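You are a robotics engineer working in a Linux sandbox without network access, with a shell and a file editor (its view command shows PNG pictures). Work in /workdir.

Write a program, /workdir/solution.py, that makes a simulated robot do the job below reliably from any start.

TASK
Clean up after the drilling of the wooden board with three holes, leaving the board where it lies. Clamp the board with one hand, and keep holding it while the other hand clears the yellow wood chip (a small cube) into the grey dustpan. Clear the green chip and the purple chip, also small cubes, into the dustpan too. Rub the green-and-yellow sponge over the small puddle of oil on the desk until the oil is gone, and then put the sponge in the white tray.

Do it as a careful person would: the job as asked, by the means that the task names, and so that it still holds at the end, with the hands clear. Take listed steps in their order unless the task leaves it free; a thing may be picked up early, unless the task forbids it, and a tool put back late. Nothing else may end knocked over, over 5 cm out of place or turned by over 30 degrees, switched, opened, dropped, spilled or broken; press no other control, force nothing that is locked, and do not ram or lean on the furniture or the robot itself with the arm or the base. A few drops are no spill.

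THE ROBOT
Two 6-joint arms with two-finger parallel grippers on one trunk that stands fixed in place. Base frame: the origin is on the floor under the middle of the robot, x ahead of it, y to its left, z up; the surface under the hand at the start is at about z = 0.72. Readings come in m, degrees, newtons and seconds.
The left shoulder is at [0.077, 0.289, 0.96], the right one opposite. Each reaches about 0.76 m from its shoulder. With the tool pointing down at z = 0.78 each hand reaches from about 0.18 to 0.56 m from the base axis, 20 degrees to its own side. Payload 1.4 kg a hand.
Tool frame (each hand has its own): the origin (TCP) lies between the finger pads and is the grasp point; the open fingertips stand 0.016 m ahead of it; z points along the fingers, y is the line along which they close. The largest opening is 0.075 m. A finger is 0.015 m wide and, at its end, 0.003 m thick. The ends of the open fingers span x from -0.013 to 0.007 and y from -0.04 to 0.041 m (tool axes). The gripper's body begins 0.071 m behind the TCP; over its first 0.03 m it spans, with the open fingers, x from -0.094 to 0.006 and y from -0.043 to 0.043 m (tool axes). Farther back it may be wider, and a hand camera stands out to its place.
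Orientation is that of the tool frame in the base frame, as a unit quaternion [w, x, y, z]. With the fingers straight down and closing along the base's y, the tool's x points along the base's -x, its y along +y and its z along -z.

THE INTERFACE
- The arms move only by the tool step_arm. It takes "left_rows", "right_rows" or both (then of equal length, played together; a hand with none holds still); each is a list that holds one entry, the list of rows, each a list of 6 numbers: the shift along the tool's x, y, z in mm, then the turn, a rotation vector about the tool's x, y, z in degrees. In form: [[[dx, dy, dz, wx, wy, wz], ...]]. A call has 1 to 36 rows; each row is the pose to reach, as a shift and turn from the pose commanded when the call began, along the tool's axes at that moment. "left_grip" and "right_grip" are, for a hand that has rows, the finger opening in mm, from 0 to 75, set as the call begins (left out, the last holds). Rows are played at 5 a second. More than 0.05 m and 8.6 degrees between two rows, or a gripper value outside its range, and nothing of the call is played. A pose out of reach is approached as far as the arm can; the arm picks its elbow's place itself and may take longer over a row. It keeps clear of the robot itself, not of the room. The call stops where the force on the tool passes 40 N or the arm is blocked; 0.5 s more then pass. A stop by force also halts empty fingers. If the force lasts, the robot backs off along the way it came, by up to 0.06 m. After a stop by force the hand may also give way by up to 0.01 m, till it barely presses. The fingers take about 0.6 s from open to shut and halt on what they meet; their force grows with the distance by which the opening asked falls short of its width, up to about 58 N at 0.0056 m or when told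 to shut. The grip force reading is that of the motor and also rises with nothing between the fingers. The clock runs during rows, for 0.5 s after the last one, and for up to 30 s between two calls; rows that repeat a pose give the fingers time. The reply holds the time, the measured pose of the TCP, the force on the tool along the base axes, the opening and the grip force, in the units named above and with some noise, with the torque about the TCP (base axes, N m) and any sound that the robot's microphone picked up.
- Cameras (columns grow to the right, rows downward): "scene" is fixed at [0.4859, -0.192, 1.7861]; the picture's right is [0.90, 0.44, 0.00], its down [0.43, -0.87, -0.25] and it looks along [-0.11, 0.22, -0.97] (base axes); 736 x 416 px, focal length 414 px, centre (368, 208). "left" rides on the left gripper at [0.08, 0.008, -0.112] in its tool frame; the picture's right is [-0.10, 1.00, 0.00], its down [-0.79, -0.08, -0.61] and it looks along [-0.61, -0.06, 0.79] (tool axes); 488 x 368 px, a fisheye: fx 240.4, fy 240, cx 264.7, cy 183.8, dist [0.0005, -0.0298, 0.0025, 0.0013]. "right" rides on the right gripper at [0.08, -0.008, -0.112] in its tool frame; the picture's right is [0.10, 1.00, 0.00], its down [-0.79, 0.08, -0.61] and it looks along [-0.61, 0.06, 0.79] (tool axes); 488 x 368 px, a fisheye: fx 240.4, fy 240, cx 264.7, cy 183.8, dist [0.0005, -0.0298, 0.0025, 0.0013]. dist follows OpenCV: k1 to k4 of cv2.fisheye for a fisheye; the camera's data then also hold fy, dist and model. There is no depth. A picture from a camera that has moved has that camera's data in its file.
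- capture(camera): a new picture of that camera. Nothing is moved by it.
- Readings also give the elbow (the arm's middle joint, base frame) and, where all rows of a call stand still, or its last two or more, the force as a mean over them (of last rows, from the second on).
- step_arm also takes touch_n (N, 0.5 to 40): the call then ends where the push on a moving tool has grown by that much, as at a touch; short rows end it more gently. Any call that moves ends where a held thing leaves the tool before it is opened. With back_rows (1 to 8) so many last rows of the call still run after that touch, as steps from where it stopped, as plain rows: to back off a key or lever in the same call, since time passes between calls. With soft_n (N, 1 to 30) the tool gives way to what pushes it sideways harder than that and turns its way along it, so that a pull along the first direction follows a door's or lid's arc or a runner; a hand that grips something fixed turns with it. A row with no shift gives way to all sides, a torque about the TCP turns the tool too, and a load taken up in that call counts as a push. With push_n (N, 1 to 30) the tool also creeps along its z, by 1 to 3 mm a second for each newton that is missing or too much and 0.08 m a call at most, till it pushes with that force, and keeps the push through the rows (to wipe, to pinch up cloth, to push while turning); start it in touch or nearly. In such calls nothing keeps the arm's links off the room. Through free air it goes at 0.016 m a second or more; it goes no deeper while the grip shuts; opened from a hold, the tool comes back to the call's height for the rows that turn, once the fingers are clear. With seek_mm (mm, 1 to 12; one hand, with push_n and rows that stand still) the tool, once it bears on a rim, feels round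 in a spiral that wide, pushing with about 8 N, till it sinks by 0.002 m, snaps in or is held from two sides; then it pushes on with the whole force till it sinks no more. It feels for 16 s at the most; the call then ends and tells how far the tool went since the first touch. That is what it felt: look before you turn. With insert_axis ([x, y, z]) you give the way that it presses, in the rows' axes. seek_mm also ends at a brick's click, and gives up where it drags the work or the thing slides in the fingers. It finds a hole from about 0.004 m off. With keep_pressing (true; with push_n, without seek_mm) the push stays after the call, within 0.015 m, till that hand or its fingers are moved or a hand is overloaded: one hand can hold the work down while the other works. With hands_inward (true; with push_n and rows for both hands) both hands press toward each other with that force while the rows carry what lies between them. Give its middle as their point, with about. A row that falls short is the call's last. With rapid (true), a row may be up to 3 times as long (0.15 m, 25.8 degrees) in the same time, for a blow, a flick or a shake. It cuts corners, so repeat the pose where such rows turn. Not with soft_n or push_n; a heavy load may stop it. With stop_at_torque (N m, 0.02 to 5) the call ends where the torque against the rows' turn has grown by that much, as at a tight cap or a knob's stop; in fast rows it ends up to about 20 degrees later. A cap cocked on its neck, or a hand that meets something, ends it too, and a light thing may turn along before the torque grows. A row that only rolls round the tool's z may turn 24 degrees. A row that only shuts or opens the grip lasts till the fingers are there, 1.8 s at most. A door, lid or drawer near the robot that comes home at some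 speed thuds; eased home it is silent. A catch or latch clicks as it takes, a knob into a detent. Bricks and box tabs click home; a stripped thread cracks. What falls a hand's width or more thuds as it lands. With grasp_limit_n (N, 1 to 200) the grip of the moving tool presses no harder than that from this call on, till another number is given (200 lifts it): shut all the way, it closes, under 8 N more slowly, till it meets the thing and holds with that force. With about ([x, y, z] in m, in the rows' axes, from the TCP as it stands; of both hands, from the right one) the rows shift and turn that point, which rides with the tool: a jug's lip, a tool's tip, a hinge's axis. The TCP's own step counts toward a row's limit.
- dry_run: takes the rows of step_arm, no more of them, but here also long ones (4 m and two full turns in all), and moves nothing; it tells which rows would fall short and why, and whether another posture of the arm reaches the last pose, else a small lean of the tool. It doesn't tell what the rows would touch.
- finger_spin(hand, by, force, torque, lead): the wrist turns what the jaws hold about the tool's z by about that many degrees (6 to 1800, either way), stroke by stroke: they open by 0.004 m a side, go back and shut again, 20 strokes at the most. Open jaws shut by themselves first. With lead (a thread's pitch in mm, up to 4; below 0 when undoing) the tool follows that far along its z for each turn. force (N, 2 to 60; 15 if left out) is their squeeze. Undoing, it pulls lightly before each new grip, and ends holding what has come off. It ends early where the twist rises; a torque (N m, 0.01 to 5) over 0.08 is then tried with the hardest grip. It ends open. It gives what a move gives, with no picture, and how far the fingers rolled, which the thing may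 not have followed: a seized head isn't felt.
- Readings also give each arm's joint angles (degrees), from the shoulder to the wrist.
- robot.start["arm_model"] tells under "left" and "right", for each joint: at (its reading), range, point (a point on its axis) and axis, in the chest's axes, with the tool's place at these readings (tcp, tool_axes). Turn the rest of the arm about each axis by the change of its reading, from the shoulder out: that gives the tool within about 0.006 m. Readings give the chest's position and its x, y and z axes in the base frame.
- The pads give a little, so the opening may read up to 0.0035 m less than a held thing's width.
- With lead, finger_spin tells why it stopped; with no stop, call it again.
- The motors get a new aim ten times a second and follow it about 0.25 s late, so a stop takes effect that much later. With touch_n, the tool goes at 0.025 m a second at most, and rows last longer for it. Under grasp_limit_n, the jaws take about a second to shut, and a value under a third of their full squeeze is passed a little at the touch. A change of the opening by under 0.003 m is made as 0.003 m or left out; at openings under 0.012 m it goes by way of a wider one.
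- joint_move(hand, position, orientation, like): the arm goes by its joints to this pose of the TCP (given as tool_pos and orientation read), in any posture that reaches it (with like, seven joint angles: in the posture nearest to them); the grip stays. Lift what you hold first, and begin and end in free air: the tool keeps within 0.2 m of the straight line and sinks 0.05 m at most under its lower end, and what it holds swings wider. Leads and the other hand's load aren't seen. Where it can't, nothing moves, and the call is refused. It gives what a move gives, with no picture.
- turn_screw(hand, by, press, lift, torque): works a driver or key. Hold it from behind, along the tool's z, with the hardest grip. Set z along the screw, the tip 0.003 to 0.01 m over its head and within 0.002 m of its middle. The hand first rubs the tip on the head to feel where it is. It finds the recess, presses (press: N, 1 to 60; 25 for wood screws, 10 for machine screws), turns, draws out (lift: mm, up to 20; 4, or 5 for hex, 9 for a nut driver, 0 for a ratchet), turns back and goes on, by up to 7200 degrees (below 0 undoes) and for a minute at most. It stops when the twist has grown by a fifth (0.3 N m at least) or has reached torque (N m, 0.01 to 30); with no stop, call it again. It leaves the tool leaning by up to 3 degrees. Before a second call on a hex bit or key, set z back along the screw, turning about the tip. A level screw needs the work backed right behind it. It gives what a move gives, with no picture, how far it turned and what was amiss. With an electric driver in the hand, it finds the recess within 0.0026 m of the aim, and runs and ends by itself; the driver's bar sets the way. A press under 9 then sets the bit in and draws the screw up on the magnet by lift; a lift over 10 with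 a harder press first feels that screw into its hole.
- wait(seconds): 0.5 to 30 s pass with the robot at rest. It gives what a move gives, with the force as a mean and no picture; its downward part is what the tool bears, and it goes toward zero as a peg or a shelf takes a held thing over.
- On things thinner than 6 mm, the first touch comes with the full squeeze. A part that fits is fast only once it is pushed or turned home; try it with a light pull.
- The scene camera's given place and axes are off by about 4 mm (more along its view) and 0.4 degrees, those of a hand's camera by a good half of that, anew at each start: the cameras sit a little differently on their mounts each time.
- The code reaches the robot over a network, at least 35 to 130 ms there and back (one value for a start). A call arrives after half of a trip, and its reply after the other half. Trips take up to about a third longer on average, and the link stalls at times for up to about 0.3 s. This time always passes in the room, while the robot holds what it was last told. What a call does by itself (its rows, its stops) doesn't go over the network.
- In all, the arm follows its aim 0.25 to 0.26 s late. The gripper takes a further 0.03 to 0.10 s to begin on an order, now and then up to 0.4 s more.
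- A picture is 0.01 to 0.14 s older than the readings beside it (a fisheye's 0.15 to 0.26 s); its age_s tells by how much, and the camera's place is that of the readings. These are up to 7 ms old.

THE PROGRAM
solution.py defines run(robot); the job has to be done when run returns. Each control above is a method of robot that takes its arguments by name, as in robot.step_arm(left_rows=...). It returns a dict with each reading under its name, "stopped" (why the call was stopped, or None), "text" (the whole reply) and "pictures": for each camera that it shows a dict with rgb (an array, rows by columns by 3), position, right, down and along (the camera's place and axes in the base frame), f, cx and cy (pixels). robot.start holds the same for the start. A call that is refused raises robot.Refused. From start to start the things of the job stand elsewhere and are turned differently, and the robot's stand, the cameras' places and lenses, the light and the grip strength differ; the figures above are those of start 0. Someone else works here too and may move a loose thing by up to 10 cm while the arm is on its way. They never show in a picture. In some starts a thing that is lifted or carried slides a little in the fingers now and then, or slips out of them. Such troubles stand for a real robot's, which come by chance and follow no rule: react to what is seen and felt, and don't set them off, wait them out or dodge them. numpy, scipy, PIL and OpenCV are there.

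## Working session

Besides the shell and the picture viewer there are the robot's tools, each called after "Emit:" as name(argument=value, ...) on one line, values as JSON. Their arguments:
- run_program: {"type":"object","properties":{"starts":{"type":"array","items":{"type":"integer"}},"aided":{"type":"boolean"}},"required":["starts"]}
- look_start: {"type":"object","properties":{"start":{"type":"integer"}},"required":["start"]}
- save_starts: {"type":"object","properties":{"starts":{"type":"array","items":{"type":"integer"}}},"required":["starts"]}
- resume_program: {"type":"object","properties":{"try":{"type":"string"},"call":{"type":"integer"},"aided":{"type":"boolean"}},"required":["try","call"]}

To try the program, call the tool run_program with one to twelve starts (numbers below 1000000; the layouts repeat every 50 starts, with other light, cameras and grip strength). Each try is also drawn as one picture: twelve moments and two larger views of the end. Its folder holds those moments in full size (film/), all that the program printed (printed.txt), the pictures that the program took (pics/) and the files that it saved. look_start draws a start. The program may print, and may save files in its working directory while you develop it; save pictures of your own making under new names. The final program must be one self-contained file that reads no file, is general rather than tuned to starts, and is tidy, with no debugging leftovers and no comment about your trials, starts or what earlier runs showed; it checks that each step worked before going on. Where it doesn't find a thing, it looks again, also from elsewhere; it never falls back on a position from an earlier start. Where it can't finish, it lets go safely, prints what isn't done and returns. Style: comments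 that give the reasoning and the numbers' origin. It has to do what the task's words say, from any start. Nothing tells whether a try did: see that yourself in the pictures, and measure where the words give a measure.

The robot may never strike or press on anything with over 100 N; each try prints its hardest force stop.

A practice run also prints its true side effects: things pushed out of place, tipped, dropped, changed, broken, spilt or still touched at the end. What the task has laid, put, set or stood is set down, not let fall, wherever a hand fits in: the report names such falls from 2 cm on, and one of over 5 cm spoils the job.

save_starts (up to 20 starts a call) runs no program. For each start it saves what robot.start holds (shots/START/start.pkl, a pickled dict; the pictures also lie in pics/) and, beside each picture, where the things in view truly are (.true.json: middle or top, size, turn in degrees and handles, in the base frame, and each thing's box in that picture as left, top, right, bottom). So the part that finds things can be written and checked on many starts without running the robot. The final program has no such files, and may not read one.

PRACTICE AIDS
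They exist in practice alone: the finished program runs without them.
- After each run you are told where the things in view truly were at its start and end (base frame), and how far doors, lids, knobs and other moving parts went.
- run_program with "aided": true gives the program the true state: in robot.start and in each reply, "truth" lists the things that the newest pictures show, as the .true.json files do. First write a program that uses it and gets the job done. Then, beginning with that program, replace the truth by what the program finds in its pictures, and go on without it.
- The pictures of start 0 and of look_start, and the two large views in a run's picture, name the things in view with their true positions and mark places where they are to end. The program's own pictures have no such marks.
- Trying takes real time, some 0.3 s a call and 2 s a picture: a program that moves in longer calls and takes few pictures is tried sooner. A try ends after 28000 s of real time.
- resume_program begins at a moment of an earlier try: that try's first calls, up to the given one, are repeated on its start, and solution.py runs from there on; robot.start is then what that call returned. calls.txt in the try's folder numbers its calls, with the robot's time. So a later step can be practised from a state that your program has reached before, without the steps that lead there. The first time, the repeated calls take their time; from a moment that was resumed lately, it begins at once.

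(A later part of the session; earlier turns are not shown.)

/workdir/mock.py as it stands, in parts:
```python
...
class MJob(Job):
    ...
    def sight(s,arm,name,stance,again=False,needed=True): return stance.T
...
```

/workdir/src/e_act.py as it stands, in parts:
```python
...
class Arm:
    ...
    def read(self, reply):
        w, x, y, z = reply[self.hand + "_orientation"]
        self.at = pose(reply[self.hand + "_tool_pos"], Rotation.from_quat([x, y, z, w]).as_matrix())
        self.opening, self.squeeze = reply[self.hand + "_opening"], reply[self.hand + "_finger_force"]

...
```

```bash
cd /workdir; sed -n 261,520p src/f_job.py; cat mock.py; cat ed.py build.sh
```

```text
        if shut == BY_CORNER:
            count = self.set_down.count("sponge")
            return [self.relay_spots(arm, "sponge", arm, 10 * count) if count < 3 else []]
        oil = [] if self.wiped or self.puddle is None else [wipe_spots(self.puddle, self.boxes("sponge"))]
        return oil + [tray_spots(self.things["tray"])]

    def clamp_options(self, arm):
        """The stances in which this arm could hold the board; one that it is in saves letting go."""
        options = clamps(arm.hand, self.things["board"], self.boxes(), self.boxes("board"))
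        if arm.clamp:
            return [arm.clamp._replace(cost=0, balls=arm.balls())] + [option._replace(cost=option.cost + 6) for option in options]
        tight = np.minimum(crowding(gaps(self.other(arm).balls()[None], bulk(options))[0]), 5) if options else []
        return [option._replace(cost=option.cost + extra) for option, extra in zip(options, tight)]

    # ------------------------------------------------------------ taking and putting

    def approach(self, arm, name, stance):
        """Goes to the stance, steered by a look from the hover and another from halfway down."""
        self.tried.append(stance.T)
        arm.spread = stance.opening
        self.travel(arm, hover_of(stance), arm.spread)
        arm.hover = shifted(self.sight(arm, name, stance), stance.way)
        arm.settle(arm.hover, 0.004)
        arm.settle(shifted(arm.hover, -0.5 * stance.way), 0.004)
        # If the second look fails twice at this stance, the view is to blame, and the first one has to do.
        T = self.sight(arm, name, stance, again=True, needed=sum(alike([stance], T)[0] for T in self.tried) < 2)
        arm.hover = shifted(T, stance.way)
        arm.settle(shifted(T, 0.5 * stance.way), 0.004)
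        arm.settle(T)
        if apart(arm.at, T)[0] > 0.007:       # half of the room that the open fingers leave on either side
            raise Setback(f"the {arm.hand} hand doesn't get to the {name}")

    def clamp(self, arm, stance):
        """Pinches the board. If the other hand holds it, that one lets go only afterwards, room permitting."""
        other = self.other(arm)
        if not (arm.clamp and arm.clamp.T is stance.T):
            self.unclamp(arm)
            if gaps(other.balls()[None], stance.balls[None])[0, 0] < GUARD + 0.01:
                self.unclamp(other)
            self.approach(arm, "board", stance)
            arm.grip(0, 20)
            if not arm.holds() or abs(arm.opening - stance.shut) > 0.006:
                raise Setback(f"the {arm.hand} hand has missed the board")
            arm.clamp = stance
        self.unclamp(other)
        self.realign()

    def unclamp(self, arm):
        if arm.clamp:
            arm.grip(arm.spread)
            arm.clamp = None
            self.park(arm)

    def check_grips(self):
        reply = self.robot.wait(seconds=0.5)
        for arm in self.arms:
            arm.read(reply)
            if (arm.load or arm.clamp) and not arm.holds():
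                raise Setback(f"the {arm.hand} hand has lost the {arm.load or 'board'}")

    def take(self, arm, name, stance):
        self.approach(arm, name, stance)
        self.check_grips()
        arm.grip(stance.shut, 30)
        arm.load, arm.hold = name, hold_of(name, self.things.pop(name), stance.T)
        if not arm.holds():
            raise Setback(f"the {arm.hand} hand has missed the {name}")
        arm.back_away()

    def put(self, arm, spots):
        """Sets the load down at the best of the spots, and looks where it lies."""
        name = arm.load
        stance = self.placing(arm, name, arm.hold, spots, self.other(arm).balls())
        if stance.cost == np.inf:
            raise Setback(f"the {arm.hand} hand has no way to set the {name} down")
        self.tried.append(stance.T)
        at = stance.T @ arm.hold
        height = surface(self.things, name, at[:2, 3])
        T, doubt = stance.T, 0.008
        if height == DESK:                    # nothing to steer by, and the height is the less sure
            self.travel(arm, hover_of(stance))
            doubt = 0.02
        elif height == DESK + TRAY_FLOOR:
            self.travel(arm, self.beside(arm, stance))
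            T = self.sight(arm, "tray", stance)
            self.travel(arm, shifted(T, stance.way))
            self.sight(arm, "tray", stance, again=True, needed=False)          # to tell if it has been moved meanwhile
        else:
            self.travel(arm, hover_of(stance))
            T = self.sight(arm, "pan", stance)
        arm.hover = shifted(T, stance.way)
        arm.settle(arm.hover, 0.004)
        arm.settle(shifted(T, doubt * UP), 0.004)
        arm.press(round(2 * doubt / 0.003) + 4)
        self.check_grips()
        arm.grip(arm.spread if height == DESK else stance.opening)
        arm.load, self.things[name] = None, np.r_[at[:2, 3], height, np.arctan2(at[1, 0], at[0, 0])]
        if height == DESK:
            self.set_down.append(name)
        arm.back_away()
        found = arm.view(self.other(arm)).find(name, self.things, self.things[name])
        there = found and np.linalg.norm(found[0][:2] - self.things[name][:2]) < 0.035
        if name not in self.survey() and not there:
            del self.things[name]
            self.locate(name)

    # ------------------------------------------------------------ wiping

    def wipe_stance(self, arm, middle):
        stance = self.placing(arm, "sponge", arm.hold, wipe_spots(middle, self.boxes()), self.other(arm).balls())
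        if stance.cost == np.inf:
            raise Setback(f"the {arm.hand} hand has no way to get the sponge to the oil")
        return stance

    def oil_left(self, arm, stance):
        """The points of oil that the hand sees where the puddle was, and the area of their patches."""
        self.travel(arm, self.beside(arm, stance))
        view = arm.view(self.other(arm))
        near = 0.07                           # the puddle's own 35 mm, the hand's error and what a stroke smears
        patches = [patch for patch in view.oil(self.things) if np.linalg.norm(patch.mean(0) - self.puddle) < near]
        points = np.vstack(patches + [view.drops(self.things)])
        return points[np.linalg.norm(points - self.puddle, axis=1) < near], sum(map(cv2.contourArea, patches))

    def rub(self, arm, stance, error, aside):
        """Lets the sponge sink onto the desk by a light push, then rubs at that height: under a lasting
        push it would sink to the fingertips and drag. The hand reads off by error; aside is where to rub."""
        T = shifted(stance.T, [*error, 0])
        self.travel(arm, shifted(T, stance.way))
        arm.hover = shifted(T, stance.way)
        arm.settle(shifted(T, 0.008 * UP), 0.004)
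        arm.press(10)
        at = stance.T @ arm.hold
        shifts = strokes(np.arctan2(at[1, 0], at[0, 0]), carried(stance.T, arm.tool_balls()), self.boxes(), aside)
        arm.follow(shifted(arm.at, shifts))
        arm.back_away()

    # ------------------------------------------------------------ the steps

    def clear(self, name):
        """Brings a chip into the pan, the yellow one with the board held. A relay takes two rounds."""
        def goals(arm, shut):
            return [self.chip_spots(arm, name)]

        for _ in range(3):
            self.locate("pan", name, *["board"] * (name == "yellow"))
            if self.lies_in(name, "pan"):
                return
            arm = self.carrier(name)
            if arm is None and name == "yellow":
                arm, _, partner = self.choose(name, "pan", goals, lambda arm: self.clamp_options(self.other(arm)))
                self.clamp(self.other(arm), partner)
                pick = self.plan(arm, name, goals)[1]            # anew, for the clamp as it has turned out
                if pick is None:
                    raise Setback("the hand on the board is in the way")
                self.take(arm, name, pick)
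            elif arm is None:
                arm, pick, _ = self.choose(name, "pan", goals)
                self.take(arm, name, pick)
            elif name == "yellow" and not self.other(arm).clamp:
                self.put(arm, self.relay_spots(arm, name, arm))          # the board has got away: begin again
                continue
            self.put(arm, self.chip_spots(arm, name))
        if not self.lies_in(name, "pan"):
            raise Setback(f"the {name} chip isn't in the pan")

    def sponge_in_hand(self):
        """The arm that holds the sponge across its width, after taking it if need be."""
        for _ in range(3):
            self.locate("sponge", "tray")
            arm = self.carrier("sponge")
            if arm is None:
                arm, pick, _ = self.choose("sponge", "tray", self.sponge_spots)
                self.take(arm, "sponge", pick)
            if arm.opening > (ACROSS + BY_CORNER) / 2:
                return arm
            self.put(arm, *self.sponge_spots(arm, BY_CORNER))
        raise Setback("the sponge can't be taken across its width")

    def wipe(self):
        """Rubs where the hand's camera shows oil until it shows none."""
        if self.wiped:
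            return
        self.locate("oil")
        arm = self.sponge_in_hand()
        stance = self.wipe_stance(arm, self.puddle)
        error = np.zeros(2)
        for _ in range(5):
            points, area = self.oil_left(arm, stance)
            if self.rubs and len(points) == 0 or self.rubs >= 4 and area < 0.00002:      # then it's a mark in the wood
                self.wiped = True
                return
            off = (points.min(0) + points.max(0)) / 2 - self.puddle if len(points) else error
            if not self.rubs:                 # the whole puddle is the landmark that tells the hand's error
                error = off = off if area > PUDDLE else error
            self.rub(arm, stance, error, off - error)
            self.rubs += 1
        raise Setback("the oil doesn't come off")

    def stow_sponge(self):
        self.locate("sponge", "tray")
        if not self.lies_in("sponge", "tray"):
            self.put(self.sponge_in_hand(), tray_spots(self.things["tray"]))
        if not self.lies_in("sponge", "tray"):
            raise Setback("the sponge isn't in the tray")

    def free_hands(self):
        """Sets down whatever is still carried, lets go of the board and parks."""
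        for arm in self.arms:
            if arm.load:
                self.put(arm, self.relay_spots(arm, arm.load, arm))
        for arm in self.arms:
            self.unclamp(arm)
            self.park(arm)

    def recover(self):
        """After a setback: empty fingers open, the hands back away, and the desk is looked at anew."""
        reply = self.robot.wait(seconds=0.5)
        for arm in self.arms:
            arm.read(reply)
            if not ((arm.load or arm.clamp) and arm.holds()):
                arm.load = arm.clamp = None
                if arm.hover is not None:
                    arm.grip(arm.spread)
            if not arm.clamp:
                arm.back_away()
        self.survey()

    def attempt(self, step, *args):
        for self.setbacks in range(TRIES):
            try:
                if self.setbacks:
                    self.recover()
                return step(*args)
            except (Setback, self.robot.Refused) as why:
                print("Setback:", why)

    def undone(self):
        left = [f"the {name} chip isn't in the dustpan" for name in CHIPS if not self.lies_in(name, "pan")]
        return left + ["the oil isn't wiped up"] * (not self.wiped) + ["the sponge isn't in the tray"] * (not self.lies_in("sponge", "tray"))

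    def run(self):
        self.attempt(self.survey)
        for _ in range(2):                    # the second round mends what the last look shows to be amiss
            for name in CHIPS:
                self.attempt(self.clear, name)
                self.attempt(self.free_hands)
            for step in (self.wipe, self.stow_sponge, self.free_hands):
                self.attempt(step)
            if not self.undone():
                print("The job is done.")
                return
        print("Not done:", "; ".join(self.undone()) + ".")


def run(robot):
    Job(robot).run()
"""Kinematic dry run of the job's logic on the saved layouts."""
import sys,os,io
for f in ('a_base','b_arm','c_vis','d_plan','e_act','f_job'): exec(open(f'src/{f}.py').read())
exec(open('dev.py').read())
def _desc(T):
    R = T[:3, :3]; y = R[:, 1]; h = np.degrees(np.arctan2(-y[0], y[1])); M = turn(2, -np.radians(h)) @ R
    return "h%+.0f l%.0f" % (h, np.degrees(np.arctan2(M[0, 2], -M[2, 2])))
class Fake:
    class Refused(Exception): pass
    def __init__(s,n):
        s.start=pickle.load(open(f'shots/{n}/start.pkl','rb'));s.T={h:read_pose(s.start,h) for h in SIDE};s.A=dict(s.T);s.o={h:.075 for h in SIDE};s.g={h:0 for h in SIDE};s.t=0;s.calls=0
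    def reply(s):
        r={'stopped':None}
        for h in SIDE:
            x,y,z,w=Rotation.from_matrix(s.T[h][:3,:3]).as_quat();r.update({h+'_tool_pos':s.T[h][:3,3],h+'_orientation':[w,x,y,z],h+'_opening':s.o[h],h+'_finger_force':s.g[h]})
        return r
    def wait(s,seconds): return s.reply()
    def capture(s,camera): return {'pictures':s.start['pictures']}
    def step_arm(s,**k):
        s.calls+=1
        for h in SIDE:
            if h+'_rows' in k:
                rows=np.array(k[h+'_rows'][0]);P=s.A[h]@pose(rows[:,:3]/1000,Rotation.from_rotvec(np.radians(rows[:,3:])).as_matrix());s.t+=len(P)/5+.5
                for A,B in zip([s.A[h]]+list(P),P):
                    d,a=apart(A,B)
                    if d>.05 or a>8.6: raise s.Refused(f'row {d} {a}')
                if slack(joints(h,P)).min()<-2: s.notes.append(f'reach{slack(joints(h,P)).min():.0f}')
                q=joints(h,s.T[h])
                for B,a in zip(P,joints(h,P)): d=friction(h,B);q=np.clip(q,a-d,a+d)
                s.A[h]=P[-1];s.T[h]=frames(h,q)[3]
                if h+'_grip' in k:
                    g=k[h+'_grip']/1000;s.o[h]=g if g else .03;s.g[h]=10 if k.get('grasp_limit_n',200)<100 else 0
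        return s.reply()
class MJob(Job):
    def spot(s,view,name):
        if name=='oil':
            if not Job.spot(s,view,name): s.puddle=apply(placed(s.truth["tray"]*[1,1,1,0]),[0,.2,0])[:2]
            return True
        if name not in s.things: s.things[name]=s.truth[name]
        return True
    def survey(s):
        out=Job.survey(s)
        if not hasattr(s,'first'):
            s.first=View(s.robot.start['pictures']['scene'],s.b0);th=dict(s.things)
            for k in th:
                f=s.first.find(k,th,th[k])
                if f: th[k]=f[0]
            s.cl=s.first.clutter(th);s.puddle=None;keep=s.things;s.things=th;s.spot(s.first,'oil');s.things=keep
        s.scene,s.clutter=s.first,s.cl
        if CLEAN: s.scene.bare=lambda th,v=s.scene:View.bare(v,th)
        return out
    def sight(s,arm,name,stance,again=False,needed=True): return stance.T
    def put(s,arm,spots):
        nm=arm.load;Job.put(s,arm,spots)
        if s.things[nm][2]==DESK: s.robot.notes.append(f"@{s.things[nm][:2].round(2)}")
    def oil_left(s,arm,stance):
        s.travel(arm,s.beside(arm,stance));s.n=getattr(s,'n',0)+1
        return (np.array([s.puddle]),.001) if s.n==1 else (np.zeros((0,2)),0)
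    def plan(s,arm,name,goals,partners=None):
        t=time.time();o=Job.plan(s,arm,name,goals,partners)
        if partners is not None or name!='yellow': s.robot.notes.append(f"{arm.hand[0]}:{name[:3]} {o[0]:.1f}"+(f" {_desc(o[1].T)} s{1000*spare(joints(arm.hand,o[1].T)):.0f}" if o[0]>3 and o[1] else '')+(f" gap{1000*gaps(o[1].balls[None],o[2].balls[None])[0,0]:.0f}" if partners and o[1] else '')+(f' {time.time()-t:.0f}s' if time.time()-t>8 else ''))
        return o
CLEAN=False
_route=route
def route(*a):
    t=time.time();o=_route(*a)
    if len(a)==7 and (o is None or time.time()-t>3): r.notes.append(f"route{a[6][0]}{'!' if o is None else ''} {time.time()-t:.0f}s")
    return o
if __name__=='__main__':
  _p=print
  for n in [int(a) for a in sys.argv[1:]] or range(50):
    r=Fake(n);r.notes=[];j=MJob(r);j.truth=true_things(n);j.b0=np.vstack([a.balls() for a in j.arms]);t=time.time()
    print=lambda *a:r.notes.append(' '.join(map(str,a))[:70])
    j.run()
    _p(n,' | '.join(r.notes).replace('The job is done.','ok'),j.set_down or '',f'{time.time()-t:.0f}s',flush=True)
def sub(f,a,b):
    f='/workdir/src/'+{'a':'a_base','b':'b_arm','c':'c_vis','d':'d_plan','e':'e_act','f':'f_job'}[f]+'.py'
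    s=open(f).read(); assert s.count(a)==1,(f,a,s.count(a)); open(f,'w').write(s.replace(a,b))
def block(f,a,b,new):
    f='/workdir/src/'+{'a':'a_base','b':'b_arm','c':'c_vis','d':'d_plan','e':'e_act','f':'f_job'}[f]+'.py'
    s=open(f).read(); assert s.count(a)==1,(a,s.count(a)); i=s.index(a); j=s.index(b,i+1) if b else len(s); open(f,'w').write(s[:i]+new+s[j:])
cat src/*.py > solution.py && python3 -c "import solution"
```

```bash
cd /workdir; cat src/c_vis.py
```

```text
# ---------------------------------------------------------------- the things' shapes
# All in the thing's own frame (origin under its middle), measured in the cameras' pictures.

CHIPS = ("yellow", "green", "purple")
CHIP = 0.03                                   # edge of a chip
BOARD = (0.064, 0.2, 0.026)
SPONGE = (0.09, 0.06, 0.032)
PAN_FLOOR, TRAY_FLOOR = 0.005, 0.004
SQUARE_HOLE, ROUND_HOLE, OBLONG_HOLE = -0.07, -0.014, 0.054    # along the board; all 0.034 wide


def corners(x, y, z0, z1):
    return grid((-x / 2, x / 2), (-y / 2, y / 2), (z0, z1)).T


def rounded(x, y, r, z):
    a = np.radians([0, 45, 90])
    quarter = np.c_[x / 2 - r + r * np.cos(a), y / 2 - r + r * np.sin(a), [z] * 3]
    return np.vstack([quarter * [i, j, 1] for i in (1, -1) for j in (1, -1)])


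def ring(points):
    return np.stack([points, np.roll(points, -1, 0)], 1)


def board_rims():
    """The rims of the holes, and for each piece of rim the middle of its hole. The square one comes last."""
    a = np.radians(np.arange(0, 360, 30))
    square = np.array([[-1, -1, 0], [1, -1, 0], [1, 1, 0], [-1, 1, 0]])
    circle = 0.0174 * np.c_[np.cos(a), np.sin(a), 0 * a]
    middles = np.array([[0, y, BOARD[2]] for y in [OBLONG_HOLE] * 4 + [ROUND_HOLE] * 12 + [SQUARE_HOLE] * 4])
    return np.vstack([ring(square * [0.017, 0.032, 0]), ring(circle), ring(square * 0.017)]) + middles[:, None], middles


RIMS = board_rims()
HULL = {name: corners(CHIP, CHIP, 0, CHIP) for name in CHIPS}
HULL["board"] = corners(BOARD[0], BOARD[1], 0, BOARD[2])
HULL["sponge"] = np.vstack([rounded(0.092, 0.062, 0.007, z) for z in (0.026, 0.032)])   # its green layer
HULL["tray"] = rounded(0.169, 0.119, 0.015, 0.032)               # its rim; the walls mirror the wood
HULL["pan"] = np.array([[x, y, z] for y in (-0.121, 0.121)       # the lip is at +x, the handle at -x
                        for x, z in ((-0.082, 0), (-0.08, 0.051), (0, 0.043), (0.132, 0.002))])
# The point that a thing's patch of colour is centred on, and that patch's area from above.
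PATCH = {name: ((0, 0, CHIP / 2), 0.0011) for name in CHIPS}
PATCH.update(board=((0, OBLONG_HOLE, BOARD[2]), 0.0021), sponge=((0, 0, 0.03), 0.0057),
             tray=((0, 0, 0.02), 0.018), pan=((0, 0, 0.01), 0.038))
SYMMETRY = dict({name: 90 for name in CHIPS}, board=360, pan=360, sponge=180, tray=180)
# The mix of red, green and blue that is higher inside a thing's outline than on the desk.
CONTRAST = dict(yellow=(0.2, 0.85, -1), green=(-1, 0, 0), purple=(0, -1, 0), sponge=(-1, 0, 0),
                tray=(-0.7, 0, 0.7), pan=(-1, 0, 0.2), board=(0, -1, 0))
WORK_AREA = np.array([[0.12, -0.5], [0.92, 0.5]])              # about what the two arms reach


def outline(name, place, eye, covered=True):
    """A thing's edges as seen from eye, in its own frame, and for each a point on its inner side."""
    if name == "board":                       # wood on wood: only the holes stand out, unless a chip covers one
        return [part[:-4] if covered else part for part in RIMS]
    V = HULL[name]
    d = V - apply(inv(placed(place)), eye)
    z = d.mean(0) / np.linalg.norm(d.mean(0))
    across = np.linalg.svd(z[None])[2][1:]
    flat = d @ across.T / np.maximum(d @ z, 1e-3)[:, None]
    order = cv2.convexHull(flat.astype(np.float32), returnPoints=False)[:, 0]
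    return ring(V[order]), np.tile(V.mean(0), (len(order), 1))


def surface(things, name, xy):
    """Height of what the named thing rests on at xy."""
    for base, low, high, top in (("board", (-0.032, -0.1), (0.032, 0.1), BOARD[2]),
                                 ("pan", (-0.08, -0.12), (0.1, 0.12), PAN_FLOOR),
                                 ("tray", (-0.073, -0.048), (0.073, 0.048), TRAY_FLOOR)):
        if name not in ("board", "pan", "tray") and base in things:
            p = apply(inv(placed(things[base])), [xy[0], xy[1], 0])[:2]
            if within(p, (low, high)):
                return DESK + top
    return DESK


# ---------------------------------------------------------------- seeing

def sample(image, uv):
    uv = np.asarray(uv, np.float32)
    flat = uv.reshape(len(uv), -1, 2)
    out = cv2.remap(image, flat, None, cv2.INTER_LINEAR, borderMode=cv2.BORDER_REPLICATE)
    return out.reshape(uv.shape[:-1] + image.shape[2:])


def contours(mask, least):
    """The outlines of those patches that are at least so many pixels thick."""
    mask = cv2.morphologyEx(mask.astype(np.uint8), cv2.MORPH_OPEN, np.ones((least, least), np.uint8))
    return cv2.findContours(mask, cv2.RETR_EXTERNAL, cv2.CHAIN_APPROX_NONE)[0]


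def within(points, bounds):
    return np.all(points > bounds[0]) and np.all(points < bounds[1])


def camera_pose(picture):
    u, _, vt = np.linalg.svd(np.stack([picture["right"], picture["down"], picture["along"]], 1))
    return pose(picture["position"], u @ vt)


class View:
    """One picture. Colours are taken relative to the desk's, which undoes light and colour cast."""

    def __init__(self, picture, arms=(), bias=0.0, mount=None, opening=0.0):
        self.rgb = np.asarray(picture["rgb"])
        self.T = shifted(camera_pose(picture), bias)
        self.f = np.array([picture["f"], picture.get("fy", picture["f"])], float)
        self.c = np.array([picture["cx"], picture["cy"]], float)
        self.k = np.array(picture["dist"], float) if picture.get("model") == "fisheye" else None
        self.tool = None if mount is None else self.T @ inv(mount)
        self.doubt = 10 if mount is None else 54                 # px; a hand is off by up to 6 degrees and 25 mm
        self.covered = True                   # whether the yellow chip may lie on the board's square hole
        image = cv2.GaussianBlur(self.rgb.astype(np.float32), (0, 0), 0.8) + 2
        self.open = np.zeros(image.shape[:2], np.float32)        # 1 where the desk can be seen
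        self.open[3:-3, 3:-3] = 1
        for *middle, radius in arms:
            ahead = apply(inv(self.T), middle)[2]
            if ahead > 2 * radius:
                cv2.circle(self.open, self.project(middle).round().astype(int), int(self.f[0] * (radius + 0.006) / ahead), 0, -1)
        if mount is not None:
            self.open[self.own_hand(mount, opening) > 0] = 0
            v, u = np.indices(self.open.shape)
            self.open[np.hypot(u - self.c[0], v - self.c[1]) > 1.04 * self.f[0]] = 0      # beyond the lens's circle
        r, g, b = np.moveaxis(image, -1, 0)
        wood = (self.open > 0) & (g > 70) & (r > 1.35 * b) & (r < 3.5 * b) & (r > 0.9 * g) & (r < 1.5 * g)
        self.image = image / np.median(image[wood] if wood.any() else image[self.open > 0], 0)
        logs = np.log(self.image + 0.02)
        self.light = logs[..., 1]
        self.red, self.blue = logs[..., 0] - self.light, logs[..., 2] - self.light
        self.tint = self.blue + 1.2 * self.red                   # low on oil, but not in shade, which also reddens
        self.pale = self.blue > 0.2 + 0.35 * np.clip(self.light, 0, 0.35)     # more so than the desk's sheen

    def correct(self, shift, swing):
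        """Takes over the hand's error as a look from nearby has shown it."""
        true = pose(self.tool[:3, 3] + shift, swing @ self.tool[:3, :3])
        self.T, self.tool, self.doubt = true @ inv(self.tool) @ self.T, true, 24

    def project(self, points, T=None):
        T = self.T if T is None else T
        X = (np.asarray(points, float) - T[:3, 3]) @ T[:3, :3]
        if self.k is None:
            return X[..., :2] / X[..., 2:] * self.f + self.c
        r = np.maximum(np.hypot(X[..., 0], X[..., 1]), 1e-9)
        angle = np.minimum(np.arctan2(r, X[..., 2]), 1.8)        # the lens model folds back farther out
        return X[..., :2] * (angle * self.stretch(angle) / r)[..., None] * self.f + self.c

    def stretch(self, angle):
        return np.polyval(np.r_[self.k[::-1], 1], angle ** 2)

    def on_plane(self, uv, z):
        """Where the rays of these pixels meet the level z (far off, for rays that don't)."""
        m = (np.asarray(uv, float) - self.c) / self.f
        ahead = np.ones_like(m[..., :1])
        if self.k is not None:
            angle = bent = np.maximum(np.linalg.norm(m, axis=-1, keepdims=True), 1e-9)
            for _ in range(8):
                angle = bent / self.stretch(angle)
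            m, ahead = m * np.sin(angle) / bent, np.cos(angle)
        d = np.concatenate([m, ahead], -1) @ self.T[:3, :3].T
        return self.T[:3, 3] + d * (z - self.T[2, 3]) / np.minimum(d[..., 2:], -1e-3)

    def own_hand(self, mount, opening):
        """The pixels that the camera's own gripper covers."""
        finger = np.array([[0.008, 0, 0.017], [-0.012, 0, 0.017], [0.008, 0.004, 0.017], [0.008, 0.025, -0.055],
                           [0.008, 0.025, -0.066], [0.008, 0, -0.066], [-0.094, 0, -0.06]]) + [0, opening / 2, 0]
        body = grid((0.009, -0.094), (-0.055, 0.055), (-0.062, -0.2)).T
        mask = np.zeros(self.rgb.shape[:2], np.uint8)
        for V in (finger, finger * [1, -1, 1], body):
            dense = np.linspace(V[:, None], V[None], 5).reshape(-1, 3)
            cv2.fillConvexPoly(mask, cv2.convexHull(self.project(dense, mount).round().astype(np.int32)), 1)
        return cv2.dilate(mask, np.ones((9, 9), np.uint8))

    def colour(self, name):
        """The pixels that have the thing's colour. The limits lie about halfway to the desk's."""
        light, red, blue = self.light, self.red, self.blue
        if name == "purple":
            return (red > 0.45) & (blue > 0.6) & (light + red > -1.7)
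        if name in ("green", "sponge"):
            return (red < -0.5) & (light > -1.9)
        if name == "yellow":                  # in the shade, lit by the desk, wood is nearly as yellow
            return (blue < -0.8 + np.clip(1.75 * light, -0.7, 0)) & (np.abs(red - 0.1) < 0.22) & (light > -1.3)
        if name == "board":                   # a hole: wood, darker than all within a hole's width
            width = int(0.05 * self.f[0] / (self.T[2, 3] - DESK)) | 1
            around = cv2.morphologyEx(light, cv2.MORPH_CLOSE, cv2.getStructuringElement(cv2.MORPH_ELLIPSE, (width, width)))
            return (light < around - 0.2) & (blue < 0.15) & (red > 0)
        return self.pale & (red < 0) & (light > -0.9)            # the pan's and the tray's grey

    def patches(self, name):
        """Middles of the patches of colour that are about the thing's size."""
        anchor, area = PATCH[name]
        found = []
        for contour in contours(self.colour(name) * self.open, 3):
            points = self.on_plane(contour[:, 0], DESK + anchor[2])
            m = cv2.moments((points[:, :2] * 1000).astype(np.float32))
            if 0.2 < m["m00"] * 1e-6 / area < (4 if name in CHIPS else 2):
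                xy = np.array([m["m10"], m["m01"]]) / m["m00"] / 1000
                if within(xy, WORK_AREA):
                    found.append(self.project([xy[0], xy[1], DESK + anchor[2]]))
        return found

    def edge_samples(self, name, place, T=None):
        """Points along the outline: in the thing's frame, in the picture, and their outward normals."""
        T = self.T if T is None else T
        at = placed(place)
        edges, inner = outline(name, place, T[:3, 3], self.covered)
        ends = self.project(apply(at, edges), T)
        counts = np.clip(np.linalg.norm(ends[:, 1] - ends[:, 0], axis=1) / 3, 1, 12).astype(int)
        k = np.repeat(np.arange(len(edges)), counts)
        along = edges[k, 1] - edges[k, 0]
        P = edges[k, 0] + np.concatenate([0.1 + 0.8 * (np.arange(n) + 0.5) / n for n in counts])[:, None] * along
        uv = self.project(apply(at, P), T)
        t = self.project(apply(at, P + 0.01 * along), T) - uv
        N = np.c_[t[:, 1], -t[:, 0]] / np.maximum(np.linalg.norm(t, axis=1, keepdims=True), 1e-9)
        inward = self.project(apply(at, P + 0.01 * (inner[k] - P)), T) - uv
        return P, uv, N * -np.sign((inward * N).sum(1))[:, None]

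    def match(self, name, guesses, span):
        """Slides the outline of each guessed place by up to span pixels; gives the best score, place and shift."""
        if name == "board":
            inside = -np.clip(self.light, -1.2, 0.4) / 0.25
        elif name == "pan":                   # grey, or the black of its lip and shaded walls
            inside = self.pale | (self.light < -1.1)
        else:
            inside = self.colour(name)
        blur = 1.0 if self.tool is None else 1.8                 # a hand's unknown tilt distorts the outline
        inside = cv2.GaussianBlur(inside.astype(np.float32), (0, 0), blur)
        steps = np.linspace(-span, span, 2 * int(np.ceil(span / 2)) + 1)
        shifts = grid(steps, steps).T[:, None]
        best = (-1.0, None, None)
        for place in guesses:
            at = placed(place)
            _, uv, N = self.edge_samples(name, place)
            seen = sample(self.open, uv + shifts)
            step = np.clip(sample(inside, uv - 2.5 * blur * N + shifts) - sample(inside, uv + 2.5 * blur * N + shifts), -0.3, 1)
            score = (step * seen).sum(1) / np.maximum(seen.sum(1), 0.4 * len(uv))
            if name == "pan":                 # its outline is nearly square: the black lip tells the front
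                lip, floor = (sample(self.light, self.project(apply(at, grid([x], (-0.08, -0.04, 0, 0.04, 0.08), [0.004]).T)) + shifts)
                              for x in (0.11, 0.06))
                score = 0.7 * score + 0.3 * np.clip(floor - lip, 0, 1).mean(1)
            score -= 0.04 * np.linalg.norm(shifts[:, 0], axis=1) / span      # no sliding along a half-hidden outline
            i = score.argmax()
            if score[i] > best[0]:
                best = (score[i], place, shifts[i, 0])
        return best

    def edges_near(self, name, place, T, reach):
        """For each point of the outline the sharpest step of colour within reach pixels across it."""
        P, uv, N = self.edge_samples(name, place, T)
        steps = np.arange(-reach - 1, reach + 1.01, 0.5)
        profile = sample(self.image, uv[:, None] + steps[:, None] * N[:, None]) @ np.array(CONTRAST[name])
        drop, at = profile[:, :-4] - profile[:, 4:], steps[2:-2]
        i = np.clip((drop * np.exp(-0.5 * (at / reach) ** 2)).argmax(1), 1, len(at) - 2)
        a, b, c = (drop[np.arange(len(drop)), i + j] for j in (-1, 0, 1))
        offset = at[i] + 0.5 * np.clip(0.5 * (a - c) / np.minimum(a - 2 * b + c, -1e-6), -1, 1)
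        seen = sample(self.open, uv) > 0.99
        return P, uv + offset[:, None] * N, N, seen * np.clip((b - 0.03) / 0.07, 0, 1), seen

    def fit(self, name, place, shift):
        """Fits the thing's place to its edges. A hand's true height and tilt differ from the readings
        by some mm and degrees, so they are fitted too. Gives the share of the outline that fits,
        the place, and the true pose of the camera."""
        pivot = (self.T if self.tool is None else self.tool)[:3, 3]
        spread = np.r_[0.05, 0.05, 0.5, (0.009, 0.045, 0.045) if self.tool is not None else (1e-6,) * 3]

        def unpack(x):
            R = Rotation.from_rotvec([x[4], x[5], 0]).as_matrix()
            camera = pose(pivot + R @ (self.T[:3, 3] - pivot) + x[3] * UP, R @ self.T[:3, :3])
            return place + [x[0], x[1], 0, x[2]], camera

        def miss(x):
            at, camera = unpack(x)
            return ((self.project(apply(placed(at), P), camera) - uv) * N).sum(1)

        def solve(x, weight, outlier):
            for _ in range(3):
                r = miss(x)
                J = np.stack([(miss(x + e) - r) / 1e-5 for e in np.eye(6) * 1e-5], 1)
                w = weight / (1 + (r / outlier) ** 2) ** 2 / 1.5 ** 2              # edges are good to 1.5 px
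                x = x - np.linalg.solve(J.T @ (J * w[:, None]) + np.diag(spread ** -2.0), J.T @ (w * r) + x / spread ** 2)
            return x

        P, uv, N = self.edge_samples(name, place)
        uv = uv + shift
        x = solve(np.zeros(6), 0.1 * sample(self.open, uv) + 0.01, np.inf)         # first the outline as it was matched
        for reach in (10, 8, 6, 4, 2.5, 2.5) if self.tool is not None else (3, 2.5, 2):
            P, uv, N, weight, seen = self.edges_near(name, *unpack(x), reach)
            x = solve(x, weight, 0.35 * reach)
        share = (weight * (np.abs(miss(x)) < 1.3)).sum() / max(seen.sum(), 0.4 * len(seen))
        return (share, *unpack(x))

    def find(self, name, things, expected=None):
        """Looks for a thing: all over the picture, or round the place where it is expected.
        Gives its place and the camera's true pose, or None."""
        anchor = np.array(PATCH[name][0])
        self.covered = "yellow" not in things or things["yellow"][2] == DESK + BOARD[2]
        found = []

        def judge(score, place, shift, trust=0.0):
            if score > 0.45:
                share, place, camera = self.fit(name, place, shift)
                # A hand may see a thing beside what it is known to lie on.
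                afloat = abs(place[2] - surface(things, name, place[:2])) > 0.01 and not (trust and self.tool is not None)
                # A corner of the sponge has the colours of two of the chips.
                on_sponge = name in CHIPS and "sponge" in things and np.all(np.abs(apply(inv(placed(things["sponge"])), place[:3])) < (0.05, 0.035, 1))
                if share > 0.45 and not afloat and not on_sponge:
                    in_view = sample(self.open, self.edge_samples(name, place, camera)[1]).mean()
                    found.append((score + share + 0.5 * in_view + trust, place, camera))

        if expected is not None:
            judge(*self.match(name, [expected + [0, 0, 0, a] for a in np.radians([-8, -4, 0, 4, 8])], self.doubt), trust=0.25)
        if not found or found[0][0] < 2:
            for uv in self.patches(name):
                z = surface(things, name, self.on_plane(uv, DESK + BOARD[2] + anchor[2]))
                if z != DESK + BOARD[2]:
                    z = surface(things, name, self.on_plane(uv, DESK + anchor[2]))
                middle = self.on_plane(uv, z + anchor[2])
                yaws = np.radians(np.arange(0, SYMMETRY[name], 6))
                guesses = [np.r_[middle - turn(2, yaw) @ anchor, yaw] for yaw in yaws]
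                span = {"pan": 0.04, "tray": 0.025}.get(name, 0.012) * self.f[0] / np.linalg.norm(middle - self.T[:3, 3])
                judge(*self.match(name, guesses, span))
        return max(found, key=lambda entry: entry[0])[1:] if found else None

    def bare(self, things):
        """The pixels of the desk that neither an arm nor a known thing covers."""
        parts = contours((self.wood() & (self.light > -0.5)) * self.open, 7)      # the floor is brown too, but darker
        largest = max(map(cv2.contourArea, parts), default=0)
        mask = np.ones(self.open.shape, np.uint8)
        if largest:
            cv2.fillConvexPoly(mask, cv2.convexHull(np.vstack([c for c in parts if cv2.contourArea(c) > largest / 10])), 0)
        for name, place in things.items():
            for V in [HULL[name]] + [corners(sx, sy, 0, top) + [x, y, 0] for x, y, sx, sy, top in BOXES[name]]:
                V = apply(placed(place), V + 0.007 * np.sign(V - V.mean(0)))
                cv2.fillConvexPoly(mask, cv2.convexHull(self.project(V).round().astype(np.int32)), 1)
        return (self.open > 0) & (mask == 0)

    def wood(self):
        return (np.abs(self.red - 0.08) < 0.25) & (self.blue > -0.8) & ~self.pale & (self.light > -1)

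    def on_desk(self, contour):
        return self.on_plane(contour[:, 0], DESK)[:, :2].astype(np.float32)

    def oil(self, things):
        """The outlines of the patches of oil, the largest first. Oil takes a third of the blue out
        of the wood's colour, with a sharp rim, whereas the light that yellow things throw on it
        fades softly. A glare, which may cover all but that rim, counts where oil is beside it."""
        bare = self.bare(things)
        size = 0.05 * self.f[0] / (self.T[2, 3] - DESK)
        desk = bare & self.wood()
        wet = np.zeros_like(desk)
        for _ in range(2):                    # compared with the dry wood round about
            dry = (desk & ~wet).astype(np.float32)
            light, tint = (values - cv2.GaussianBlur(values * dry, (0, 0), size) / (cv2.GaussianBlur(dry, (0, 0), size) + 1e-6)
                           for values in (self.light, self.tint))
            oily = desk & (tint < -0.17) & (np.abs(light) < 0.3)
            near = cv2.distanceTransform(1 - oily.astype(np.uint8), cv2.DIST_L2, 3) < 0.7 * size
            glare = bare & near & (self.blue > 0.2) & (light > 0.05) & (light + tint > 0.22)
            wet = oily | glare
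        rim = cv2.morphologyEx(self.tint - light * glare, cv2.MORPH_GRADIENT, np.ones((5, 5)))
        found = []
        for contour in contours(cv2.morphologyEx(wet.astype(np.uint8), cv2.MORPH_CLOSE, np.ones((4, 4))), 3):
            u, v = contour[:, 0].T
            points = self.on_desk(contour)
            if np.percentile(rim[v, u], 35) > 0.18 and oily[v, u].mean() > 0.15 and within(points, WORK_AREA):
                found.append(points)
        return sorted(found, key=cv2.contourArea, reverse=True)

    def drops(self, things):
        """The points of oil that are too small for an outline, yellow or glinting. A drop of 2 mm
        changes the tint by 0.27; the camera's grain changes it by 0.15 at most."""
        block = np.ones((11, 11), np.uint8)
        wood = cv2.morphologyEx(self.wood().astype(np.uint8), cv2.MORPH_CLOSE, block)
        desk = cv2.erode(wood & self.bare(things), block) > 0
        change = np.maximum(*(cv2.morphologyEx(self.tint, way, block) for way in (cv2.MORPH_BLACKHAT, cv2.MORPH_TOPHAT)))
        v, u = np.nonzero(desk & (change > 0.2))
        return self.on_plane(np.c_[u, v], DESK)[:, :2]

    def clutter(self, things):
        """Boxes round whatever else shows on the desk that is neither wood nor shade. Heights can't
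        be seen from above, so a thing is taken to be as high as it is wide, up to 0.06 m."""
        foreign = self.pale | (np.abs(self.red - 0.08) > 0.3) | (self.blue < -1.1) | (self.light < -1.5)
        known = np.array([place[:2] for place in things.values()]).reshape(-1, 2)
        boxes = []
        for contour in contours(self.bare(things) & foreign, 4):
            points = self.on_desk(contour)
            (x, y), size, yaw = cv2.minAreaRect(points)
            covers = np.abs((known - (x, y)) @ turn(2, np.radians(yaw))[:2, :2]) < np.array(size) / 2 + 0.02
            if any(within(p, WORK_AREA) for p in points) and not covers.all(1).any():
                boxes.append((x, y, np.radians(yaw), size[0] / 2, size[1] / 2, DESK + min(*size, 0.06)))
        return np.reshape(boxes, (-1, 6))
```

```bash
cd /workdir; cat src/z_dev.py; cat dev.py; cat t42.py; cat t41.py
```

```text
# ---- DEV ONLY: logging wrappers
import time as _time
_LOG = open("log.txt", "w", buffering=1)
_print = print


def note(*a):
    _print(*a, file=_LOG)


def print(*a):
    _print(*a)
    note("##", *a)


def _pl(p):
    return "(%.3f %.3f %.3f %.0f)" % (*p[:3], np.degrees(p[3]))


def _desc(T):
    R = T[:3, :3]; y = R[:, 1]; h = np.degrees(np.arctan2(-y[0], y[1])); M = turn(2, -np.radians(h)) @ R
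    return "%s h%+.0f l%.0f c%.0f" % (T[:3, 3].round(3), h, np.degrees(np.arctan2(M[0, 2], -M[2, 2])), np.degrees(np.arcsin(y[2])))


class _Robot:
    def __init__(self, robot):
        self.r, self.start, self.Refused, self.n, self.last = robot, robot.start, robot.Refused, 0, robot.start

    def __getattr__(self, name):
        def call(**k):
            self.n += 1
            out = getattr(self.r, name)(**k)
            if name != "capture":
                self.last = out
            else:
                note(f"  [{self.n}] capture {k['camera']}")
            return out
        return call


def _wrap(cls, name, after=None, before=None):
    f = getattr(cls, name)

    def g(self, *a, **k):
        if before:
            before(self, *a, **k)
        t = _time.process_time()
        out = f(self, *a, **k)
        self._dt = _time.process_time() - t
        if after:
            after(self, out, *a, **k)
        return out
    setattr(cls, name, g)


def _line(arm, n, e, out, o=()):
    r, h = arm.robot.last, arm.hand
    note(f"  [{arm.robot.n}] {r['clock']:.1f} {h[0]} n{n} at {np.round(arm.at[:3, 3], 3)} {e} "
         f"F {np.round(r[h + '_wrist_force'], 0)} o {arm.opening * 1000:.1f} g {arm.squeeze} {[k for k in o if k != 'insert_axis'] or ''} {(out or '')[:60]}")
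    if "out of reach" in r["text"] or out and "left the tool" not in out:
        note("TEXT", " | ".join(l for l in r["text"].split("\n") if "reach" in l or "stop" in l or h + "_joint" in l or "sound" in l)[:400])
    for l in r["text"].split("\n"):
        if "sound" in l or "heard" in l:
            note("SOUND", l)


def _play(arm, out, poses, opening):
    _line(arm, len(poses), f"e {((arm.at - poses[-1])[:3, 3] * 1000).round(1)} {apart(arm.at, poses[-1])[1]:.1f}", out)


def _step(arm, out, rows, opening=None, **o):
    if o:
        _line(arm, len(rows), "", out, o)


def _find(view, out, name, things, expected=None):
    if view.tool is not None:
        if out is None:
            note("sight", name, "NONE", getattr(view, "_share", None))
        elif expected is not None:
            d = out[0] - expected; per = SYMMETRY[name]
            note("sight", name, (d[:3] * 1000).round(1), "%.1f" % ((np.degrees(d[3]) + per / 2) % per - per / 2), "dz %.1f" % ((out[1] @ inv(view.T) @ view.tool - view.tool)[2, 3] * 1000),
                 "tilt", np.degrees(rotvec(out[1][:3, :3] @ view.T[:3, :3].T)).round(1)[:2], "share %.2f" % view._share)


_wrap(Arm, "play", _play)
_wrap(Arm, "step", _step)
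_wrap(View, "fit", lambda v, out, *a: setattr(v, "_share", out[0]))
_wrap(View, "find", _find)
_wrap(Job, "survey", lambda j, out: note("survey", " ".join(k[:3] + _pl(v) for k, v in j.things.items()), "unseen", set(THINGS) - set(out), "oil", j.puddle, "clutter", len(j.clutter)))
_wrap(Job, "plan", lambda j, out, arm, name, *a: note("plan", arm.hand, name, "%.1f" % out[0], "%.1fs" % j._dt, out[1] and ("pick %.1f %s" % (out[1].cost, _desc(out[1].T))),
      out[2] and "partner %.1f %s gap %.0f" % (out[2].cost, _desc(out[2].T), 1000 * gaps(out[1].balls[None], out[2].balls[None])[0, 0])))
_route = route


def route(*a):
    t = _time.process_time()
    out = _route(*a)
    if len(a) == 7 and (out is None or _time.process_time() - t > 1):
        note("route", a[0], a[6], out and len(out), "%.1fs" % (_time.process_time() - t))
    return out


_wrap(Job, "approach", lambda j, out, arm, name, st: note("arrived", name))
_wrap(Job, "put", None, lambda j, arm, spots: note("put", arm.hand, arm.load))
_wrap(Job, "oil_left", lambda j, out, *a: note("oil", len(out[0]), "area %.0f" % (out[1] * 1e6), len(out[0]) and ((out[0].min(0) - j.puddle).round(3), (out[0].max(0) - j.puddle).round(3))))


def run(robot):
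    Job(_Robot(robot)).run()
import pickle,glob,json,time
from tab import truth
from mont import mont
np.set_printoptions(precision=3,suppress=True,linewidth=170)
def true_things(n):
    T=truth(n%50);o={}
    for k,t in (('yellow','yellow block'),('green','green block'),('purple','purple block'),('board','fitting board')):
        o[k]=np.array(T[t]['centre'][:2]+[T[t]['foot_top_z'][0],np.radians(T[t]['yaw'])])
    for k,t in (('tray','tray_top'),('pan','dustpan_top')): o[k]=np.array(T[t]['top'][:2]+[DESK,np.radians(T[t]['yaw'])])
    c=np.array(T['sponge']['corners'])[:,:2];e=max((c[1]-c[0]+c[2]-c[3],c[2]-c[1]+c[3]-c[0]),key=np.linalg.norm)
    o['sponge']=np.array(T['sponge']['centre'][:2]+[DESK,np.arctan2(e[1],e[0])])
    return o
def draw(view,T,things,s=1):
    im=cv2.resize(view.rgb,None,fx=s,fy=s,interpolation=cv2.INTER_CUBIC)
    for n,p in things.items():
        E,_=outline(n,p,T[:3,3])
        for a,b in E:
            P=a+np.linspace(0,1,max(2,int(np.linalg.norm(b-a)/0.005)))[:,None]*(b-a)
            for u in view.project(apply(placed(p),P),T): cv2.circle(im,tuple(int(round(v)) for v in (u+0.5)*s-0.5),0 if s<2 else 1,(255,0,0),-1)
    return im
def loadpic(f):
    from PIL import Image
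    p=json.load(open(f[:-4]+'.json')); p={k:(np.array(v) if isinstance(v,list) else v) for k,v in p.items()}; p['rgb']=np.array(Image.open(f).convert('RGB')); return p
def read_pose(r,hand):
    w,x,y,z=r[hand+'_orientation']; return pose(r[hand+'_tool_pos'],Rotation.from_quat([x,y,z,w]).as_matrix())
import sys
sys.argv=['x']
exec(open('mock.py').read().split("if __name__")[0])
out=[]
for n in range(50):
    th=true_things(n);s=''
    for name in ('yellow','purple','sponge','green'):
        B=FIXED+boxes_of(th,name);b={}
        for h in SIDE:
            g=grasps(h,name,th[name],B)
            sp=[1000*spare(joints(h,np.array([p.T,hover_of(p)]))).min() for p in g]
            b[h]=(max([x for x,p in zip(sp,g) if p.cost<6],default=-1),max(sp,default=-1))
        m=b['left'] if name=='yellow' else max(b.values())
        if m[0]<45: s+=f" {name[:3]} {m[0]:.0f}/{m[1]:.0f}"
    if s: out.append(f'{n}:{s}')
print(*out,sep=' | ')
import sys
L=[int(a) for a in sys.argv[1:]]
sys.argv=['x']
exec(open('mock.py').read().split("if __name__")[0])
for n in L:
    r=Fake(n);r.notes=[];j=MJob(r);j.truth=true_things(n);j.b0=np.vstack([a.balls() for a in j.arms])
    j.survey()
    out=[]
    for arm in j.arms:
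        oth=j.other(arm)
        cl=clamps(oth.hand,j.things['board'],j.boxes(),j.boxes('board'))
        picks=grasps(arm.hand,'yellow',j.things['yellow'],j.boxes('yellow'))
        if not picks or not cl: out.append(f'{arm.hand} none');continue
        G=gaps(bulk(picks),bulk(cl))
        puts=[]
        for lean in (0,20,40,55):
            p=min(picks,key=lambda s:abs(np.degrees(np.arccos(-s.T[2,2]))-lean)+s.cost)
            puts+=placings(arm.hand,'yellow',hold_of('yellow',j.things['yellow'],p.T),pan_spots(j.things['pan']),j.boxes('yellow'))
        if not puts: out.append(f'{arm.hand} noput');continue
        H=gaps(bulk(cl),bulk(puts))
        both=np.minimum(G.max(0),H.max(1));k=both.argmax()
        out.append(f"{arm.hand} picks{len(picks)} cl{len(cl)} pickgap {G.max()*1000:.0f} putgap {H.max()*1000:.0f} both {both.max()*1000:.0f} cl {_desc(cl[k].T)} c{cl[k].cost:.1f} pick {_desc(picks[G[:,k].argmax()].T)} c{picks[G[:,k].argmax()].cost:.1f}")
    print(n,j.things['board'].round(2),j.things['pan'].round(2),'\n   '+'\n   '.join(out),flush=True)
```

```bash
cd /workdir; cat > e1.py <<'EOF'
s=open('mock.py').read()
s=s.replace("s.o[h]=g if g else .03;","s.o[h]=g if g else s.width;")
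s=s.replace("    def sight(s,arm,name,stance,again=False,needed=True): return stance.T\n","    def sight(s,arm,name,stance,again=False,needed=True):\n        s.robot.width=stance.shut or .03\n        return stance.T\n")
open('mock.py','w').write(s)
EOF
python3 e1.py; (timeout 560 python3 mock.py 2 3 6 12 22 25 > v/m1.txt 2>&1 &); timeout 560 python3 mock.py 28 30 35 39 40 44 > v/m2.txt 2>&1; sleep 5; cat v/m1.txt v/m2.txt
```

```text
2 l:yel 7.9 h-13 l55 s53 gap21 | r:yel 17.3 h-73 l-5 s105 gap61 | route0.042! 2s | l:gre 0.9 | l:pur 4.6 h-22 l45 s11 | r:pur 2.6 | @[ 0.3  -0.18] | l:pur 1.3 | r:spo 1.2 | ok ['purple'] 19s
3 l:yel 16.4 h-104 l60 s7 gap19 | r:yel 17.8 h+61 l45 s168 gap45 16s | l:gre 0.7 | l:pur 3.9 h-42 l50 s29 | r:spo 1.2 | ok  24s
6 l:yel 11.3 h-32 l60 s50 gap18 | r:yel inf 9s | route0.042! 1s | l:gre 0.7 | l:pur 1.4 | r:spo 3.8 h-1 l5 s88 | ok  22s
12 l:yel 11.7 h-84 l60 s23 gap26 | r:yel 22.5 h+81 l40 s46 gap57 | l:gre 0.7 | l:pur 4.8 h-32 l50 s14 | r:pur 4.3 h+13 l40 s8 | r:spo 1.2 | ok  15s
22 l:yel 14.8 h-47 l65 s6 gap34 | r:yel 23.7 h+58 l55 s21 gap39 | l:gre 0.7 | l:pur 4.1 h+19 l50 s21 | r:pur inf | r:spo 5.3 h+32 l35 s35 | l:spo inf | @[ 0.57 -0.  ] | r:spo 1.3 | ok ['sponge'] 10s
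25 l:yel inf | r:yel inf | Setback: no hand has a way to take the yellow to the pan | l:yel inf | r:yel inf | Setback: no hand has a way to take the yellow to the pan | l:yel inf | r:yel inf | Setback: no hand has a way to take the yellow to the pan | l:yel inf | r:yel inf | Setback: no hand has a way to take the yellow to the pan | l:yel inf | r:yel inf | Setback: no hand has a way to take the yellow to the pan | l:yel inf | r:yel inf | Setback: no hand has a way to take the yellow to the pan | l:yel inf | r:yel inf | Setback: no hand has a way to take the yellow to the pan | l:yel inf | r:yel inf | Setback: no hand has a way to take the yellow to the pan | l:gre 0.5 | l:pur 5.5 h-2 l50 s10 | r:pur 3.1 h-2 l50 s29 | @[ 0.45 -0.06] | l:pur 0.7 | r:spo 5.3 h+33 l35 s45 | l:spo inf | @[ 0.48 -0.06] | r:spo 1.5 | l:yel 12.7 h-54 l60 s31 gap43 | r:yel inf | ok ['purple', 'sponge'] 13s
28 l:yel 8.4 h-12 l60 s115 gap24 | r:yel 19.8 h-57 l5 s93 gap58 11s | route0.042! 1s | route0.042! 2s | l:gre 0.7 | l:pur 4.6 h-43 l45 s10 | r:pur 2.6 | @[0.33 0.24] | l:pur 0.7 | r:spo 1.2 | ok ['purple'] 27s
30 l:yel inf | r:yel 19.3 h+47 l40 s148 gap58 13s | @[0.39 0.09] | l:yel 1.3 gap92 | l:gre 1.0 | l:pur inf | r:pur 3.9 h+36 l45 s21 | @[0.42 0.09] | l:pur 1.0 | r:spo 5.4 h-40 l35 s54 | l:spo inf | @[0.42 0.12] | r:spo 1.3 | ok ['yellow', 'purple', 'sponge'] 46s
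35 l:yel 10.7 h-12 l60 s80 gap18 16s | r:yel 19.1 h+48 l45 s252 gap55 10s | route0.042! 1s | route0.025! 2s | route0.042! 1s | route0.025! 1s | route0.042! 1s | route0.042! 1s | route0.025! 1s | route0.042! 1s | l:gre 0.7 | l:pur 1.5 | r:spo 1.2 | ok  39s
39 l:yel inf | r:yel 17.3 h-42 l5 s52 gap59 | @[ 0.3  -0.03] | l:yel 1.0 gap63 | l:gre 0.7 | l:pur 7.8 h-19 l50 s6 | r:pur 7.8 h+26 l50 s6 | r:spo 1.2 | ok ['yellow'] 14s
40 l:yel 10.4 h-112 l25 s26 gap27 | r:yel 17.1 h-37 l5 s54 gap59 | l:gre 0.7 | l:pur 1.4 | r:spo 2.1 | ok  10s
44 l:yel inf | r:yel 17.9 h+35 l45 s207 gap58 | @[0.39 0.09] | l:yel 1.0 gap73 | l:gre 0.7 | l:pur 3.7 h-34 l35 s19 | r:spo 1.2 | ok ['yellow'] 13s
```

View /workdir/start0/pics/000_scene.png

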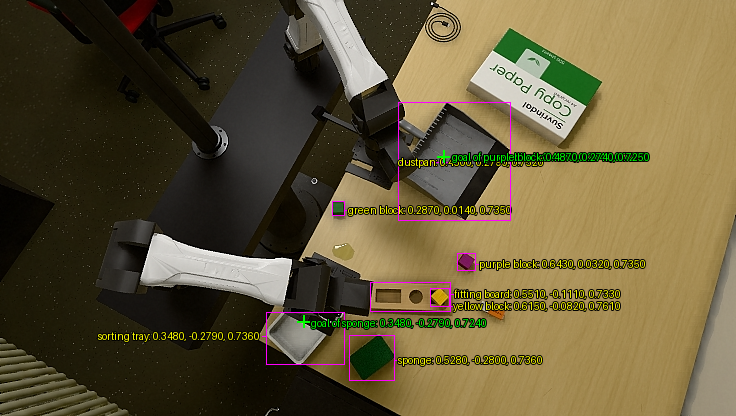

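```bash
cd /workdir; ls shots/25/pics; python3 - <<'EOF'
import cv2,glob
import numpy as np
ims=[]
for n in (25,39,30,44,3,22):
    f=glob.glob(f'shots/{n}/pics/*scene.png')[0]
    im=cv2.imread(f)[60:416,220:620]
    cv2.putText(im,str(n),(5,25),0,0.8,(0,255,255),2)
    ims.append(im)
cv2.imwrite('v/a.png',np.vstack([np.hstack(ims[:3]),np.hstack(ims[3:])]))
EOF
```

```text
000_left.json
000_left.png
000_left.true.json
000_right.json
000_right.png
000_right.true.json
000_scene.json
000_scene.png
000_scene.true.json
```

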